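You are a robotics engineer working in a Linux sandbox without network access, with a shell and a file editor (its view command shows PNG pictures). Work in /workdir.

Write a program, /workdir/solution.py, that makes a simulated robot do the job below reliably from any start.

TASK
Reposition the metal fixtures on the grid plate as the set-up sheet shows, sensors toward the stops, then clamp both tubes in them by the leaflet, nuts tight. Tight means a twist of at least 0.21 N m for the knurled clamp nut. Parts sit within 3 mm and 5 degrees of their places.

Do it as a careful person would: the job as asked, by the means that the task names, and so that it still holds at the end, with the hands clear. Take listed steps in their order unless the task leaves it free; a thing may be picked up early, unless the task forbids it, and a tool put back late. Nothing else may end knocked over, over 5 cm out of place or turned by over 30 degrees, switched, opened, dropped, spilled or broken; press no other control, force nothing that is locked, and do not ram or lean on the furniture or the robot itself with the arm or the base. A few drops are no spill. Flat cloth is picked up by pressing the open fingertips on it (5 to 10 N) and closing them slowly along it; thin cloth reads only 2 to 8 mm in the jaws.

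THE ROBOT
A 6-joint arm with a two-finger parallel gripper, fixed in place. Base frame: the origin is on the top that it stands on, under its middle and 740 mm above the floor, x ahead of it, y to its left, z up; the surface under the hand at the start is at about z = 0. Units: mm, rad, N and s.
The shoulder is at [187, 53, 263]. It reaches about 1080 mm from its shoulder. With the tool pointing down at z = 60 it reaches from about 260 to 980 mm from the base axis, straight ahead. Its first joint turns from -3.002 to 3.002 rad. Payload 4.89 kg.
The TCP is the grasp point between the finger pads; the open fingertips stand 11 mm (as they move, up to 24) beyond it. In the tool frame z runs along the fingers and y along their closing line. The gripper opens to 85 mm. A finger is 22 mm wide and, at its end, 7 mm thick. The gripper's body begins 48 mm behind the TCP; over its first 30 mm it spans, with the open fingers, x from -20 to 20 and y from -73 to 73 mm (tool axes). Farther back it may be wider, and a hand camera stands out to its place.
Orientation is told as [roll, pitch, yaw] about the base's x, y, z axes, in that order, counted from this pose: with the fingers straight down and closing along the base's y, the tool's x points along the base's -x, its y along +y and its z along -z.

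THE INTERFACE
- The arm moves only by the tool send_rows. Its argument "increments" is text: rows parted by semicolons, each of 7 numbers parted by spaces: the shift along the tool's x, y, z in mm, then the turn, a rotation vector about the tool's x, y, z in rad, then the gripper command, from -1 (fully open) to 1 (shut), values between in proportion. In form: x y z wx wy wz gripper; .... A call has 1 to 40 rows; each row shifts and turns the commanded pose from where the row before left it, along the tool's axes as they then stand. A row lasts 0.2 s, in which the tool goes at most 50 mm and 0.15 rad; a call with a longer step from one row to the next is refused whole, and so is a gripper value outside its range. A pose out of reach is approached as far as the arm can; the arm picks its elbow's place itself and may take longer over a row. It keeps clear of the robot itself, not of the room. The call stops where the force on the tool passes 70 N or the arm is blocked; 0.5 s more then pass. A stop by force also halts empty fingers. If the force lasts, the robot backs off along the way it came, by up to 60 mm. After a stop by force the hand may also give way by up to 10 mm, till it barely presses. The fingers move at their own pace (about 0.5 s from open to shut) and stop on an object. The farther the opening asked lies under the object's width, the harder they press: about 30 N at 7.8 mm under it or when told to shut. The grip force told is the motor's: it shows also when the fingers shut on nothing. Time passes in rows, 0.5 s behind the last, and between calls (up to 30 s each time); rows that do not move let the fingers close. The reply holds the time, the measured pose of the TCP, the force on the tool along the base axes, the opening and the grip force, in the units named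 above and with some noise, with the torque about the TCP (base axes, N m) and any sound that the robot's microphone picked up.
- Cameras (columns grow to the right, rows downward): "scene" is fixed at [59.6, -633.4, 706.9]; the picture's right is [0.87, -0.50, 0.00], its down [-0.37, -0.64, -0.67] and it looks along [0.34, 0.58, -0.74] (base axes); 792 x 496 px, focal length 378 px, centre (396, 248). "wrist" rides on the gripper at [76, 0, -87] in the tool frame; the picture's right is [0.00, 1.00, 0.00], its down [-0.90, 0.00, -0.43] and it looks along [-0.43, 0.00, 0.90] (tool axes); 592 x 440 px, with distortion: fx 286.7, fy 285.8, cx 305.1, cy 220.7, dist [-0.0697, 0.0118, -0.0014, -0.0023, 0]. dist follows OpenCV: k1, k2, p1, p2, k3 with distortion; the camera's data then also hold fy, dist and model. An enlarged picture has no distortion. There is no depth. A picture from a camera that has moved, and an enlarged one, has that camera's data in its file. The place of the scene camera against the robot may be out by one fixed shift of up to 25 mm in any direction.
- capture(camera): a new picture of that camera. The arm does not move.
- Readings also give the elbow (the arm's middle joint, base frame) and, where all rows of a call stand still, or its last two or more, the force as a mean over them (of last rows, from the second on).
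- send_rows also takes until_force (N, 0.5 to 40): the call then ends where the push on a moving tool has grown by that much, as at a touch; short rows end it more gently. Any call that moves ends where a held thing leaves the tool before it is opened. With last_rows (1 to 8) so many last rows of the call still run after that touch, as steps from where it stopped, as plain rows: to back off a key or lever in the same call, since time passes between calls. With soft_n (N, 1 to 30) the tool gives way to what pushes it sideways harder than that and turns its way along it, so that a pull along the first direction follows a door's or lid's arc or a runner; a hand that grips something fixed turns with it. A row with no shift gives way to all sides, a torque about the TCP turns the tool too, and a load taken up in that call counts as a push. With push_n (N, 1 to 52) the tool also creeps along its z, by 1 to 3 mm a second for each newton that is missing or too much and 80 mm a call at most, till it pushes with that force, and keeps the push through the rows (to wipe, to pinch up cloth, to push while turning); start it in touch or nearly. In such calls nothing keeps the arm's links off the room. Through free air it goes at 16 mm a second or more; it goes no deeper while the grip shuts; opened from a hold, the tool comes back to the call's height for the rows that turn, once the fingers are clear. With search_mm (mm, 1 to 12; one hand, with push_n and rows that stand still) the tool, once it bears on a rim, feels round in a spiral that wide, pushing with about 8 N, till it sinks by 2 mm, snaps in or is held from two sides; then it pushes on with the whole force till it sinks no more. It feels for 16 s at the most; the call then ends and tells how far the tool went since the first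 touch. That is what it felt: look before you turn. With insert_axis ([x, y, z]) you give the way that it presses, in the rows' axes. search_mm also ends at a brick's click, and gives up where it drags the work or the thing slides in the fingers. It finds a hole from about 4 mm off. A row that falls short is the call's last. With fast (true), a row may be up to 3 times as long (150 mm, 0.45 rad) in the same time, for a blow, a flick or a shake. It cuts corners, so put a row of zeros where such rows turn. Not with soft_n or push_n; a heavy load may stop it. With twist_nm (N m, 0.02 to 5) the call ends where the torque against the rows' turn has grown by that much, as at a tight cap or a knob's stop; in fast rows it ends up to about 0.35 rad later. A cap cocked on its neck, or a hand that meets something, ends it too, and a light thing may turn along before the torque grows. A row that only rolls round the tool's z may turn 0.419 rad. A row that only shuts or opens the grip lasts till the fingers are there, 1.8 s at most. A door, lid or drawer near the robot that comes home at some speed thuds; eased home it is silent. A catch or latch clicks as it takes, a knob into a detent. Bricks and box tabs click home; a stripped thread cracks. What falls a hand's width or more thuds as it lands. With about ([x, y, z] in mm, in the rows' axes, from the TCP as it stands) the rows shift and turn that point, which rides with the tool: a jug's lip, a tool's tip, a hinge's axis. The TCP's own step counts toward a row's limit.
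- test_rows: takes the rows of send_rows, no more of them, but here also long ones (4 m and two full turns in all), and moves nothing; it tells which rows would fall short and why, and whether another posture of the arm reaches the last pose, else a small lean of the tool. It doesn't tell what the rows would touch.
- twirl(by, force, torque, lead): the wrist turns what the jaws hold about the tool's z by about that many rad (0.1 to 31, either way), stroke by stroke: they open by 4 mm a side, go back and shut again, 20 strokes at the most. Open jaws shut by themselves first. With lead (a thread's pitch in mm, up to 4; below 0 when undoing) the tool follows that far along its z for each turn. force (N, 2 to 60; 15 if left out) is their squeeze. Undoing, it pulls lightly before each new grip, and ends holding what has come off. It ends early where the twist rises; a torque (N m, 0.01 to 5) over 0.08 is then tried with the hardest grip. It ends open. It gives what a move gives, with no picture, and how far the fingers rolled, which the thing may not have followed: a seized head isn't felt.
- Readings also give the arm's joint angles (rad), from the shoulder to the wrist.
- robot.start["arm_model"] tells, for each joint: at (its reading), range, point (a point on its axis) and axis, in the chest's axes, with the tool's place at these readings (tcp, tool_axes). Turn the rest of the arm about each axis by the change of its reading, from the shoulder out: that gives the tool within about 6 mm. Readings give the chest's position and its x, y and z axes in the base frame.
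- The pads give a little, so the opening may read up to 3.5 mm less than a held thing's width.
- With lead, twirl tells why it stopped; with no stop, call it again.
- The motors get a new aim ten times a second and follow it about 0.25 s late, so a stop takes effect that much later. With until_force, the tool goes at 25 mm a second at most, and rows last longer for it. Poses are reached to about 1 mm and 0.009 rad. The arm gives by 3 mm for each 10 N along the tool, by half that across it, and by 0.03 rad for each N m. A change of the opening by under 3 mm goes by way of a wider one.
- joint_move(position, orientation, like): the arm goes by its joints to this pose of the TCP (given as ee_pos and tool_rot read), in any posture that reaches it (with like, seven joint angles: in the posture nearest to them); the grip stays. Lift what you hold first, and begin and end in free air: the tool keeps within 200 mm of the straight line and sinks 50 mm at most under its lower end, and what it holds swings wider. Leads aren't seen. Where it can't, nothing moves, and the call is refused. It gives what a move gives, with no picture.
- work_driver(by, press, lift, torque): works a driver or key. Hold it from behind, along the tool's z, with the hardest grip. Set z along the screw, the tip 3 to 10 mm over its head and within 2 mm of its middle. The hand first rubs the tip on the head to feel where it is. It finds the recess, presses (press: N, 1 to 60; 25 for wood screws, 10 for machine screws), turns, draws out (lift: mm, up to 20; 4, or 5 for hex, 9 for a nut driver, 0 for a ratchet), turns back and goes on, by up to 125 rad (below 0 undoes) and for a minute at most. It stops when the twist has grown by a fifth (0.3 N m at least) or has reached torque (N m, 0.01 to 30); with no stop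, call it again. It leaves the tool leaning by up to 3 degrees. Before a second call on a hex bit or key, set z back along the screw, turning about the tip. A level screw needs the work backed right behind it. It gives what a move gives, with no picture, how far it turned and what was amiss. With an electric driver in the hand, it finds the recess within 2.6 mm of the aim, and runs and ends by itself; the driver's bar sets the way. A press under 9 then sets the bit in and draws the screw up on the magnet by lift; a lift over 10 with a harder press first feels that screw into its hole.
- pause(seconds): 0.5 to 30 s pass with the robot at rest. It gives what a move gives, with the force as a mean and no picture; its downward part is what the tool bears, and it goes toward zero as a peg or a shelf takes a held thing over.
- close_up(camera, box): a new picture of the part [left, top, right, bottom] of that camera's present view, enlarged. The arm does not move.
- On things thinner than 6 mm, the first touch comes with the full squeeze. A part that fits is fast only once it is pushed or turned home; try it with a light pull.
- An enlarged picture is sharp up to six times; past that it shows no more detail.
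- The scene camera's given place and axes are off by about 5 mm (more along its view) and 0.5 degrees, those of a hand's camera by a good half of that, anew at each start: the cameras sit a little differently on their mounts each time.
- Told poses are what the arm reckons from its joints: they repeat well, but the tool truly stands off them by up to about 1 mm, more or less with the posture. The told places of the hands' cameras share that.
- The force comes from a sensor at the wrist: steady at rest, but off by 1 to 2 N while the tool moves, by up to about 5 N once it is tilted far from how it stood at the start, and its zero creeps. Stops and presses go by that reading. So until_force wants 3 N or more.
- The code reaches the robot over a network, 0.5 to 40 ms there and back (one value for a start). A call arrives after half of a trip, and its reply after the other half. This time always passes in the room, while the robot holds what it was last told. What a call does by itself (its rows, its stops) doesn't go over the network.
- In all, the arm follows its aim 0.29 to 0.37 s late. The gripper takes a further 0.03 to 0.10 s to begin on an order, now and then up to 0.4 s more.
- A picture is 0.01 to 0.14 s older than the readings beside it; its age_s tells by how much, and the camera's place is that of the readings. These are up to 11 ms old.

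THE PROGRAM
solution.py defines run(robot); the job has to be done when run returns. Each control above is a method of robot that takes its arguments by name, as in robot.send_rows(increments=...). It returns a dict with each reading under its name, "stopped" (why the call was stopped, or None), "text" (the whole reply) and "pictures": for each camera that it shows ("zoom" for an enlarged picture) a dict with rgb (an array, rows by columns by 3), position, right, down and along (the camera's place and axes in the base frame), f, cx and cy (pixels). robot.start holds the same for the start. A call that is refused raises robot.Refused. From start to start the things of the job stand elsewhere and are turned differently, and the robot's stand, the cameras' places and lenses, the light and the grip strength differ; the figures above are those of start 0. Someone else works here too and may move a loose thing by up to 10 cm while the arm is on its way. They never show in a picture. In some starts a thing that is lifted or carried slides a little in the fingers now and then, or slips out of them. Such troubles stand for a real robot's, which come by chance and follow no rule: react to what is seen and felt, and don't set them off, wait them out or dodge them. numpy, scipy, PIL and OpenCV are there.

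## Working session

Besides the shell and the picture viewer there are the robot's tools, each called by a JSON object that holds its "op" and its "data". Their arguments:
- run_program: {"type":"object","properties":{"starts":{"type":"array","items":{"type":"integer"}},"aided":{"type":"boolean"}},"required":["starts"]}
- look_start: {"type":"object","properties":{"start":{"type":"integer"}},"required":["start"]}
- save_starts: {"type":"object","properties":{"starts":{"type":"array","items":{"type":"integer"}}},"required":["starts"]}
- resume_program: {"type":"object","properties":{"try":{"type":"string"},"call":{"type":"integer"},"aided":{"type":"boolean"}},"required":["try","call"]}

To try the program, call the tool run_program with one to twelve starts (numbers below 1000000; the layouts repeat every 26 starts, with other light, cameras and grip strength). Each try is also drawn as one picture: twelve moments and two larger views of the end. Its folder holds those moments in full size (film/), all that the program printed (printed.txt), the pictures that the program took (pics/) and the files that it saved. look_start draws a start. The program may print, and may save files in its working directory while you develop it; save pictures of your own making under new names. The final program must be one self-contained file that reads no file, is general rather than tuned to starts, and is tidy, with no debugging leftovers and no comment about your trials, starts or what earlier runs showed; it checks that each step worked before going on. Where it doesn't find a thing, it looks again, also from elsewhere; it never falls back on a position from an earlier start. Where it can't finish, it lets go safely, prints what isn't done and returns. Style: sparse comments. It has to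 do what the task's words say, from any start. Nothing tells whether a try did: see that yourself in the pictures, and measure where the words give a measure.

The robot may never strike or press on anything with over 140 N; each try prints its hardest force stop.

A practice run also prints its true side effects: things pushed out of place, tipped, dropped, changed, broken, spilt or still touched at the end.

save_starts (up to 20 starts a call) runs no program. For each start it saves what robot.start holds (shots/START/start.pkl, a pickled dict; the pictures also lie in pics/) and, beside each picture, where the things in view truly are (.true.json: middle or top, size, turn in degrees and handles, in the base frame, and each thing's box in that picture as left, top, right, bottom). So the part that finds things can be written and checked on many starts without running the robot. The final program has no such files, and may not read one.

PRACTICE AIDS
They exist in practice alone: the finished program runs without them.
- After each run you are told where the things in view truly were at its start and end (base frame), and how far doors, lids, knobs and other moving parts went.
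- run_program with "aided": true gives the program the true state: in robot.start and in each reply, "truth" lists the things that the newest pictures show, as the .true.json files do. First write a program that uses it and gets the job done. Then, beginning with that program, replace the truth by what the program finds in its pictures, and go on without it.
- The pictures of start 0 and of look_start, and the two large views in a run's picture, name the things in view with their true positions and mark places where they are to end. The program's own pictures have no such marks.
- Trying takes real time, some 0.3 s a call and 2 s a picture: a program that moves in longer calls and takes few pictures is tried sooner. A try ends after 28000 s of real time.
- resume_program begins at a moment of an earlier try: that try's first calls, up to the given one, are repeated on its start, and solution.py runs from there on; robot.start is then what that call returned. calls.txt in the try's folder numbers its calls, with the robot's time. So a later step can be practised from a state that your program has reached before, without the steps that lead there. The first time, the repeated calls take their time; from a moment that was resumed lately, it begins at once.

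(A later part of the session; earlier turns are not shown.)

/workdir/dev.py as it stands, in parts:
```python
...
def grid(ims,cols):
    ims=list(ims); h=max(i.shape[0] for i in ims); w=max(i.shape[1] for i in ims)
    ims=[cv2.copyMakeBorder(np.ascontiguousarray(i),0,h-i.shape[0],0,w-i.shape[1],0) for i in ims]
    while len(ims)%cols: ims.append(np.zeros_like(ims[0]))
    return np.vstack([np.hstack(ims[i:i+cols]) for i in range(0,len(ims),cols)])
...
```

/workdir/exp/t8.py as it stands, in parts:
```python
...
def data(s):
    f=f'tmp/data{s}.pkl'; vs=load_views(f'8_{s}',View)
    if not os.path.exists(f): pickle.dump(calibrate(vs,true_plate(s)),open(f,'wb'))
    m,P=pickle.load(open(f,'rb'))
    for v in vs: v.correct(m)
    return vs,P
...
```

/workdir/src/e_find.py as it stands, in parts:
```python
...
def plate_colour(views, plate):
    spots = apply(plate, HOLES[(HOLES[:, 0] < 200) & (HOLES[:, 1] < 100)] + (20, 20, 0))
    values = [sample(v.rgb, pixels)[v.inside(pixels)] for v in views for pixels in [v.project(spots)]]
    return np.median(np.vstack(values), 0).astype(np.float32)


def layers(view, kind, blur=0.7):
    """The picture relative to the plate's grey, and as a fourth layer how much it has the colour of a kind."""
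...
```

```bash
cd /workdir && cat src/b_plate.py src/c_kin.py src/d_arm.py exp/job0.py dev.py exp/t8.py exp/t9.py
```

```text
# ---------------------------------------------------------------- the grid plate

def dark_dots(view):
    """Pixels of the round dark spots that have the size of a grid hole."""
    grey = view.rgb.astype(np.float32).mean(2)
    rows, cols = np.mgrid[0:view.size[1], 0:view.size[0]]
    smooth = cv2.GaussianBlur(grey, (0, 0), 1.2)
    lowest = (smooth <= cv2.erode(smooth, np.ones((5, 5)))) & (smooth < 0.85 * cv2.blur(grey, (21, 21)))
    if not lowest.any():
        return np.zeros((0, 2))
    spots = view.on_level(np.c_[cols[lowest], rows[lowest]], PLATE_TOP)
    spots = spots[norm(spots - view.eye) < 1200]
    patch = np.array([[x, y, 0] for x in np.arange(-7, 7.1, 0.7) for y in np.arange(-7, 7.1, 0.7)
                      if x * x + y * y < 50])
    for _ in range(3):
        if not len(spots):
            break
        rim = view.project(spots[:, None] + circle(8.5, 16))
        around = sample(grey, rim)
        values = sample(grey, view.project(spots[:, None] + patch))
        level, floor = np.median(around, 1), values.min(1)
        good = ((floor < 0.65 * level) & (around.min(1) > 0.35 * floor + 0.65 * level)
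                & view.inside(rim).all(1))
        weight = np.clip(((level[:, None] - values) / (level - floor + 1e-3)[:, None] - 0.3) / 0.5, 0, 1)
        area = weight.sum(1) * 0.49
        spots = spots + weight @ patch / (weight.sum(1)[:, None] + 1e-6)
    else:
        spots = spots[good & (area > 25) & (area < 100)]
    twins = {j for _, j in cKDTree(spots).query_pairs(5.0)} if len(spots) else set()
    return view.project(np.delete(spots, sorted(twins), 0))


def fit_grid(spots):
    """The plate pose, up to a half turn, that explains most spots; their number; its lead over a shifted one."""
    if len(spots) < 8:
        return None, 0, 0
    xy = spots[:, :2]
    pairs = cKDTree(xy).query_pairs(PITCH + 4, output_type="ndarray")
    steps = xy[pairs[:, 0]] - xy[pairs[:, 1]]
    keep = norm(steps) > PITCH - 4
    if keep.sum() < 6:
        return None, 0, 0
    pairs, phases = pairs[keep], np.exp(4j * np.arctan2(steps[keep, 1], steps[keep, 0]))
    aligned = np.abs(np.angle(phases / phases.mean())) < 0.35
    if aligned.sum() < 6:
        return None, 0, 0
    yaw = np.angle(phases[aligned].mean()) / 4
    xy = xy[np.unique(pairs[aligned])]
    found = []
    for angle in (yaw, yaw + np.pi / 2):
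        axes = turn(Z * angle)
        cells = xy @ axes[:2, :2] / PITCH
        origin = np.angle(np.exp(2j * np.pi * cells).mean(0)) / (2 * np.pi)
        index = np.round(cells - origin)
        index = np.unique(index[norm(cells - origin - index) < 0.2], axis=0)
        if len(index) < 6:
            continue
        for corner in itertools.product(*[np.arange(m - 11, m + 2) for m in np.round(np.median(index, 0))]):
            within = np.all((index >= corner) & (index <= np.add(corner, (10, 5))), axis=1)
            middle = np.add(corner, (5, 2.5))
            found.append((within.sum() - 0.01 * norm(middle - index.mean(0)),
                          pose(axes @ np.r_[(middle + origin) * PITCH, 0], axes)))
    if len(found) < 2:
        return None, 0, 0
    found.sort(key=lambda item: -item[0])
    return found[0][1], round(found[0][0]), round(found[0][0] - found[1][0])


def match_holes(view, dots, plate, within):
    if not len(dots):
        return HOLES[:0], dots
    gap, index = cKDTree(apply(plate, HOLES)).query(view.on_level(dots, PLATE_TOP))
    return HOLES[index[gap < within]], dots[gap < within]


def facing_front(plate, views):
    """Turns the plate pose so that row 1 lies at the yellow edge."""
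    def yellow(T):
        total = 0.0
        for view in views:
            rgb = view.rgb.astype(np.float32) + 8
            mask = (rgb[..., 1] > 1.6 * rgb[..., 2]) & (np.abs(rgb[..., 0] / rgb[..., 1] - 1.3) < 0.25)
            if mask.any():
                q = apply(inverse(T), view.on_level(np.argwhere(mask)[:, ::-1], PLATE_TOP / 2))
                q = q[(np.abs(q[:, 1] + PLATE_HALF[1]) < 18) & (np.abs(q[:, 0]) < PLATE_HALF[0])]
                total += len(np.unique(np.round(q[:, 0] / 8)))
        return total
    return max((plate, plate @ pose(axes=turn(Z * np.pi))), key=yellow)


def calibrate(views, plate):
    """Fits the plate pose and the error of the hand camera's mount to the holes in several views."""
    def unpack(x):
        return pose(x[:3], turn(x[3:6])), nudged(plate, np.r_[x[6:8], 0, x[8:11]])

    def misfit(x):
        mount, T = unpack(x)
        errors = [(v.project(apply(T, holes), v.told @ mount) - seen).ravel()
                  for v, (holes, seen) in zip(views, matches)]
        return np.concatenate(errors + [x[:3] * 0.05, x[3:6] * 25, x[8:10] * 300])

    dots = [dark_dots(v) for v in views]
    x = np.zeros(11)
    for within in (14.0, 4.0, 1.5):
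        matches = [match_holes(v, d, unpack(x)[1], within) for v, d in zip(views, dots)]
        x = least_squares(misfit, x, loss="soft_l1", f_scale=0.4, x_scale="jac").x
        for v in views:
            v.correct(unpack(x)[0])
    if sum(len(holes) >= 12 for holes, _ in matches) < 3:
        raise Failed("too few holes seen to calibrate the camera")
    x[8:10] = 0
    return unpack(x)


# ---------------------------------------------------------------- the arm's reach

class Kinematics:
    """Closed-form joint angles for the posture family that the arm starts in."""

    def __init__(self, start):
        model = start["arm_model"]
        used = [0, 1, 3, 4, 5, 6]
        chest = np.array([0.0, 0.0, start["chest position"][2]])
        p = np.array(model["point"])[used] + chest
        axes = np.array(model["axis"])[used]
        tcp = np.array(model["tcp"]) + chest
        self.root = p[0]
        self.side = (p[5] - p[0]) @ axes[1]
        self.upper = norm(np.cross(p[2] - p[1], axes[1]))
        self.fore = norm(np.cross(p[3] - p[2], axes[1]))
        self.neck = abs((p[5] - p[4]) @ axes[4])
        self.hand = (tcp - p[4]) @ axes[5]
        self.limits = np.array(model["range"])[used]

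    def solve(self, T):
        """Joint angles and the points shoulder, elbow and three of the wrist; None if out of reach."""
        tool_z = T[:3, 2]
        third = T[:3, 3] - self.hand * tool_z
        d = third - self.root
        radius = np.hypot(d[0], d[1])
        if radius < self.side + 40:
            return None
        swing = np.arctan2(d[1], d[0]) - np.arcsin(self.side / radius)
        out = np.array([np.cos(swing), np.sin(swing), 0.0])
        across = np.array([-out[1], out[0], 0.0])
        pitch = np.arctan2(-(tool_z @ out), -tool_z[2])
        neck = -np.cos(pitch) * out + np.sin(pitch) * Z
        second = third + self.neck * neck
        u, h = (second - self.root) @ out, second[2] - self.root[2]
        cosine = (u * u + h * h - self.upper ** 2 - self.fore ** 2) / (2 * self.upper * self.fore)
        if abs(cosine) > 1:
            return None
        elbow = np.arccos(cosine)
        lift = np.arctan2(u, h) - np.arctan2(self.fore * np.sin(elbow), self.upper + self.fore * cosine)
        q = np.array([swing, lift, elbow, lift + elbow - pitch, np.arccos(np.clip(across @ tool_z, -1, 1)),
                      np.arctan2(-(neck @ T[:3, 1]), neck @ T[:3, 0])])
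        bend = self.root + self.upper * (np.sin(lift) * out + np.cos(lift) * Z)
        return q, np.array([self.root + self.side * across, bend, second - self.side * across, second, third])

    def joints(self, T):
        """Joint angles if the pose is reached with room to spare, else None."""
        solved = self.solve(T)
        if solved is None:
            return None
        q = solved[0]
        spare = np.array([0.05, 0.05, 0.17, 0.05, 0.05, 0.06])
        fine = np.all(q > self.limits[:, 0] + spare) and np.all(q < self.limits[:, 1] - spare)
        return q if fine and 0.45 < q[4] < np.pi - 0.45 else None

    def coordinates(self, T):
        """Swing, radius of the wrist, height of the TCP and the wrist's three angles."""
        solved = self.solve(T)
        if solved is None:
            return None
        q, points = solved
        radius = (points[4] - self.root) @ [np.cos(q[0]), np.sin(q[0]), 0]
        return np.array([q[0], radius, T[2, 3], q[1] + q[2] - q[3], q[4], q[5]])

    def pose_at(self, coordinates):
        swing, radius, height, pitch, lean, roll = coordinates
        out, across = turn(Z * swing).T[:2]
        neck = -np.cos(pitch) * out + np.sin(pitch) * Z
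        tool_z = np.cos(lean) * across + np.sin(lean) * np.cross(neck, across)
        axes = np.c_[neck, np.cross(tool_z, neck), tool_z] @ turn(Z * roll)
        rise = height - self.hand * tool_z[2] + self.neck * neck[2] - self.root[2]
        longest = np.sqrt(max((self.upper + self.fore - 3) ** 2 - rise ** 2, 0)) + self.neck * np.cos(pitch)
        tcp = self.root + min(radius, longest) * out + self.side * across + self.hand * tool_z
        return pose((tcp[0], tcp[1], height), axes)

    def sweep(self, start, end):
        """Poses from one set of coordinates to another, two for each row of the motion."""
        if np.allclose(start, end):
            return []
        count = 2
        while True:
            poses = [self.pose_at(start + (end - start) * i / count) for i in range(count + 1)]
            steps = [inverse(a) @ b for a, b in zip(poses, poses[1:])]
            longest = max(max(norm(s[:3, 3]) / 21, np.arccos(min(1, (np.trace(s) - 2) / 2)) / 0.07) for s in steps)
            if longest <= 1:
                return poses[1:]
            count = 2 * int(np.ceil(count * longest / 2))


# ---------------------------------------------------------------- moving

def line(start, end, step=40.0, angle=0.13):
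    way, swing = end[:3, 3] - start[:3, 3], turn_of(end @ inverse(start))
    count = max(1, int(np.ceil(max(norm(way) / step, norm(swing) / angle))))
    return [nudged(start, np.r_[way, swing] * (i + 1) / count) for i in range(count)]


class Arm:
    def __init__(self, robot):
        self.robot = robot
        self.reach = Kinematics(robot.start)
        self.grip = -1.0
        self.load = join()
        self.read(robot.start)
        self.aim = self.tool

    def read(self, reply):
        self.reply = reply
        self.tool = pose(reply["ee_pos"], Rotation.from_euler("xyz", reply["tool_rot"]).as_matrix() @ pointing_down())
        self.force = np.array(reply["contact_force"], float)
        self.width = reply["width"]

    def boxes(self, T, width=None, links=True):
        hand = placed(T, join(finger_boxes(self.width if width is None else width), PALM))
        solved = self.reach.solve(T) if links else None
        if solved is None:
            return hand
        _, elbow, first, second, third = solved[1]
        return join(hand, bar(0.5 * (elbow + first), first, 36), bar(first, second, 44), bar(second, third, 44))

    def gap(self, T, obstacles, cap=30.0):
        return clearance(join(self.boxes(T), placed(T, self.load)), obstacles, cap)

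    def follow(self, poses, rest=0, **options):
        """Goes through the poses, a row each. False if it was stopped or fell short."""
        poses = list(poses) or [self.aim]
        poses += poses[-1:] * rest
        for first in range(0, len(poses), 40):
            rows = []
            for T in poses[first:first + 40]:
                step = inverse(self.aim) @ T
                rows.append(" ".join(f"{v:.5f}" for v in (*step[:3, 3], *turn_of(step), self.grip)))
                self.aim = T
            self.read(self.robot.send_rows(increments="; ".join(rows), **options))
            trace("rows", len(rows), options, self.tool[:3, 3], (self.tool - self.aim)[:3, 3], self.force, self.width, self.reply["stopped"], extra(self.reply))  # DEV
            if self.reply["stopped"] or "out of reach" in self.reply["text"]:
                self.aim = self.tool
                return False
        return True

    def settle(self, T, within=0.2):
        """Takes out what the arm is off from a pose in free air."""
        for _ in range(3):
            self.aim = self.tool
            if norm(T[:3, 3] - self.tool[:3, 3]) < within and norm(turn_of(T @ inverse(self.tool))) < within / 55:
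                break
            if not self.follow(line(self.aim, T, 10.0), rest=1):
                break

    def set_width(self, width):
        self.grip = float(np.clip(1 - width / 42.5, -1, 1))
        self.follow([], rest=1)

    def route(self, start, end, obstacles, margin=14.0):
        """The lowest path that rises, swings about the base and sinks clear of the obstacles."""
        a, b = self.reach.coordinates(start), self.reach.coordinates(end)
        if a is None or b is None:
            return None
        ends = [min(margin, self.gap(T, obstacles)) - 1.5 for T in (start, end)]
        for height in min(a[2], b[2]) + np.array([0, 20, 40, 60, 80, 100, 130, 160, 200, 250, 310, 380]):
            up, over = a.copy(), b.copy()
            up[2], over[2] = max(a[2], height), max(b[2], height)
            path = []
            for leg, least in (((up, over), margin), ((a, up), ends[0]), ((over, b), ends[1])):
                poses = self.reach.sweep(*leg)
                if not all(self.reach.solve(T) is not None and self.gap(T, obstacles, margin + 1) > least
                           for T in poses):
                    break
                path.append(poses[1::2] + poses[-1:])
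            else:
                return path[1] + path[0] + path[2]
        return None

    def travel(self, T, obstacles, via=None):
        """False if something stopped the arm on its way."""
        self.aim = self.tool
        path = self.route(self.aim, T, obstacles)
        if path is None and via is not None:
            legs = self.route(self.aim, via, obstacles), self.route(via, T, obstacles)
            path = None if None in legs else legs[0] + legs[1]
        if path is None:
            raise Failed("no clear path")
        if not self.follow(path):
            return False
        self.settle(T, 3.0)
        return True


class Job:
    def __init__(self, robot):
        self.robot = robot
        self.arm = Arm(robot)
        self.eyes = Eyes(robot, self.arm)

    def go_look(self, target, distance, toward, obstacles, **wishes):
        for T in itertools.islice(self.eyes.stations(target, distance, toward, obstacles, **wishes), 6):
            try:
                if self.arm.travel(T, obstacles):
                    self.arm.follow([])
                    return True
            except Failed:
                continue
        return False

    def find_plate(self):
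        views = [View(p) for p in self.robot.start["pictures"].values()]
        fits = [fit_grid(v.on_level(d, PLATE_TOP)) for v in views for d in [dark_dots(v)] if len(d)]
        plate = max(fits, key=lambda f: f[1] + 3 * f[2])[0]
        seen = []
        for roll, x, y in ((-2.2, -130, 50), (-0.7, 130, 50), (0.8, 130, -50), (2.3, -130, -50)):
            if self.go_look(apply(plate, (x, y, PLATE_TOP)), 420, Z, UNSEEN, roll=roll):
                seen.append(self.eyes.take())
        plate = fit_grid(np.vstack([v.on_level(dark_dots(v), PLATE_TOP) for v in seen]))[0]
        self.eyes.mount_error, plate = calibrate(seen, plate)
        self.plate = facing_front(plate, seen + views)
        trace("plate", self.plate[:3, 3], np.degrees(turn_of(self.plate)), self.eyes.mount_error[:3, 3])
        for y, xs in ((70, (-400, -200, 0, 200, 400)), (-170, (400, 200, 0, -200))):
            for x in xs:
                target = apply(self.plate, (x, y, 10))
                if self.go_look(target, 470, Z, join(UNSEEN, ROBOT_FOOT)):
                    seen.append(self.eyes.take(target, 196))
        for roll, x in ((0.8, -60), (-2.2, 60)):
            if self.go_look(apply(self.plate, (x, -30, 18)), 240, Z, box(3000, 3000, 115), roll=roll):
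                seen.append(self.eyes.take())
        m, p = calibrate(seen, self.plate)
        trace("plate", p[:3, 3], np.degrees(turn_of(p)), m[:3, 3])

def run(robot):
    Job(robot).find_plate()
import glob, json, cv2, numpy as np, pickle, os
def lib(pat='src/*.py'):
    g={}
    for f in sorted(glob.glob('/workdir/'+pat)): exec(compile(open(f).read(),f,'exec'),g)
    return g
def pic(f):
    d=json.load(open(f[:-4]+'.json')); d['rgb']=cv2.imread(f)[:,:,::-1].copy(); return d
def truth(s):
    T={}
    for c in ('scene','wrist'):
        for t in json.load(open(f'/workdir/shots/{s%26}/pics/000_{c}.true.json'))['things']: T[(t['name'],tuple(t['centre']))]=t
    return list(T.values())
np.set_printoptions(precision=2,suppress=True,linewidth=160)
def true_plate(s):
    s%=26
    p,a=((526.6,-109.4),-45)
    if s in(3,10,17,24): p=(562.0,-144.8)
    if s==2: p=(526.6,-180.1)
    if s in(5,6,7,12,19,21,22): p,a=(295,-450),-90
    if s==14: p,a=(245,-500),-90
    T=np.eye(4); T[:2,3]=p; a=np.radians(a); T[:2,:2]=[[np.cos(a),-np.sin(a)],[np.sin(a),np.cos(a)]]; return T
def grid(ims,cols):
    ims=list(ims); h=max(i.shape[0] for i in ims); w=max(i.shape[1] for i in ims)
    ims=[cv2.copyMakeBorder(np.ascontiguousarray(i),0,h-i.shape[0],0,w-i.shape[1],0) for i in ims]
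    while len(ims)%cols: ims.append(np.zeros_like(ims[0]))
    return np.vstack([np.hstack(ims[i:i+cols]) for i in range(0,len(ims),cols)])
def run_dir(n):
    a=str(n).split('_'); return glob.glob(f'/workdir/runs/{int(a[0]):03d}_'+('start'+a[1] if len(a)>1 else '*'))[0]
def load_views(n,View):
    f=open(run_dir(n)+'/views.pkl','rb'); out=[]
    while True:
        try: d=pickle.load(f)
        except EOFError: return out
        v=View.__new__(View); v.__dict__.update(d); v.rgb=cv2.imdecode(d['rgb'],1); v.n=len(out); out.append(v)
from dev import *
globals().update(lib())
S=[1,2,3,4,5,10,12,17,19,20,22,25]
def data(s):
    f=f'tmp/data{s}.pkl'; vs=load_views(f'8_{s}',View)
    if not os.path.exists(f): pickle.dump(calibrate(vs,true_plate(s)),open(f,'wb'))
    m,P=pickle.load(open(f,'rb'))
    for v in vs: v.correct(m)
    return vs,P
if __name__=='__main__':
  R={}
  for s in S:
    vs,P=data(s); pts={'plate':apply(P,[[x,y,18] for x in(-140,-100,0,100,140) for y in(-80,-40,40,80)]),'table':apply(P,[[x,y,0] for x in range(-200,500,50) for y in(-310,-300)]+[[-275,y,0] for y in(-40,0,40)])}
    for t in truth(s):
        c=np.array(t['centre']); c[2]=t['foot_top_z'][1]; Rz=turn(Z*np.radians(t['yaw'])); n=t['name']
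        if t['tilt']: continue
        q={'knurled clamp nut':circle(10,8),'thick washer':circle(8,8),'clamp strap':np.array([[0,y,0] for y in(-50,-20,20,50)]),'vee fixture':np.array([[0,y,0] for y in(-21,-8,8,21)]),'cut tube':np.array([[x,y,-3] for x in(-80,0,80) for y in (-6,0,6)])}.get(n,circle(5,4))
        pts[n]=np.vstack([pts.get(n,np.zeros((0,3))),c+q@Rz.T])
    C={}
    for v in vs[4:13]:
        im=cv2.GaussianBlur(v.rgb.astype(np.float32),(0,0),1)
        for n,p in pts.items():
            uv=v.project(p); C.setdefault(n,[]).append(sample(im,uv)[v.inside(uv)])
    w=np.median(np.vstack(C['plate']),0); print(s,w,np.median(np.vstack(C['table']),0),[int(np.median(c[:,1])) for c in C['table'] if len(c)])
    for n in C: R.setdefault(n,[]).append(np.log((np.vstack(C[n])+4)/(w+4)))
  for n in R:
    L=np.vstack(R[n]); f=np.c_[L[:,0]-L[:,1],L[:,2]-L[:,1],L[:,1]]
    print(n.ljust(18),*[np.percentile(f[:,k],[1,10,50,90,99]) for k in range(3)])
from dev import *
import sys,time
G=lib(); globals().update(G)
from exp.t8 import data,S
def overlay(v,things,crop=None):
    im=v.rgb[:,:,::-1].copy()
    for t in things:
        for u in v.project(edge_points(t.shape,t.pose,v.eye)[0]):
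            if abs(u).max()<3000: cv2.circle(im,(int(u[0]*16),int(u[1]*16)),10,(255,0,255),-1,cv2.LINE_AA,4)
    return im
def survey(s,kinds=('card','rack','stop','sensor','nut','vee','tube','strap','washer'),verbose=True):
    vs,P=data(s); vs=vs[:13]; g=plate_colour(vs,P)
    for v in vs: v.grey=g
    B=Bench(P); tr=truth(s); o=[]
    for k in kinds:
        t0=time.time(); n={'card':2,'rack':1}.get(k) or COUNT[k]
        G['DEBUG']=k in sys.argv
        r=B.search(vs,k,P[:3,3],680,n+1); e=[]
        for i,(sc,T) in enumerate(r):
            t=Thing(k,T); c=apply(T,(t.shape.corners.min(0)+t.shape.corners.max(0))/2)
            d=min([norm(c-x['centre']) for x in tr if k in x['name']],default=-1)
            e.append(('%.2f'%sc)+('/%.0f'%d if d>2.5 else '') if i<n else '(%.2f)'%sc)
            if i<n: (B.fixed if k in('card','rack') else B.parts).append(t)
        o.append(f'{k[:4]} '+' '.join(e)+' %.0fs'%(time.time()-t0))
    if verbose: print(s,' | '.join(o),flush=True)
    pickle.dump((P,[(t.kind,t.pose) for t in B.fixed+B.parts]),open(f'tmp/bench{s}.pkl','wb'))
    return vs,B
if __name__=='__main__':
    for s in [int(a) for a in sys.argv[1:] if a.isdigit()] or S:
        vs,B=survey(s)
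    cv2.imwrite('tmp/a.png',grid([overlay(vs[i],B.fixed+B.parts) for i in (0,4,5,7,8,11)],3))
```

View /workdir/start0/pics/000_scene.png

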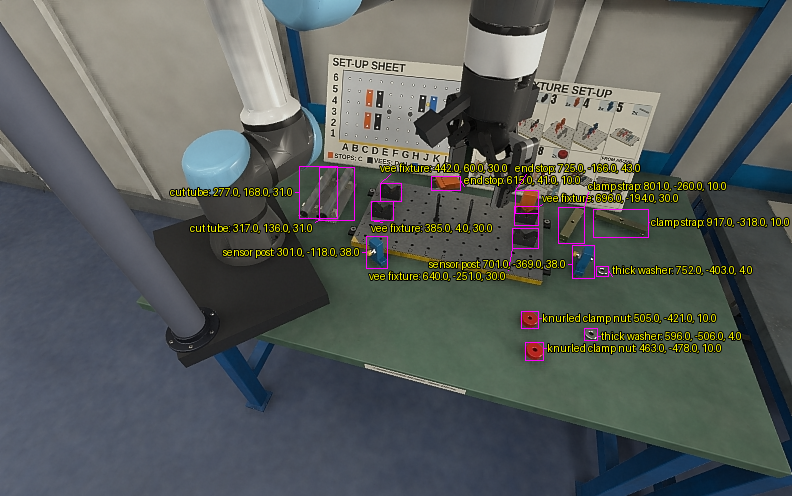

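```bash
cd /workdir && cat > exp/t10.py <<'E'
from exp.t9 import *
import sys
s=int(sys.argv[1])
vs,P=data(s); vs=vs[:13]; g=plate_colour(vs,P)
for v in vs: v.grey=g
cv2.imwrite('tmp/a.png',cv2.resize(grid([v.rgb[:,:,::-1] for v in vs[:13]]+[ (np.dstack([layers(vs[i],'card')[...,3]]*3)*255).astype(np.uint8) for i in (0,5,7)],4),None,fx=.7,fy=.7,interpolation=cv2.INTER_AREA))
E
./py exp/t10.py 17
```

```text
(no output)
```

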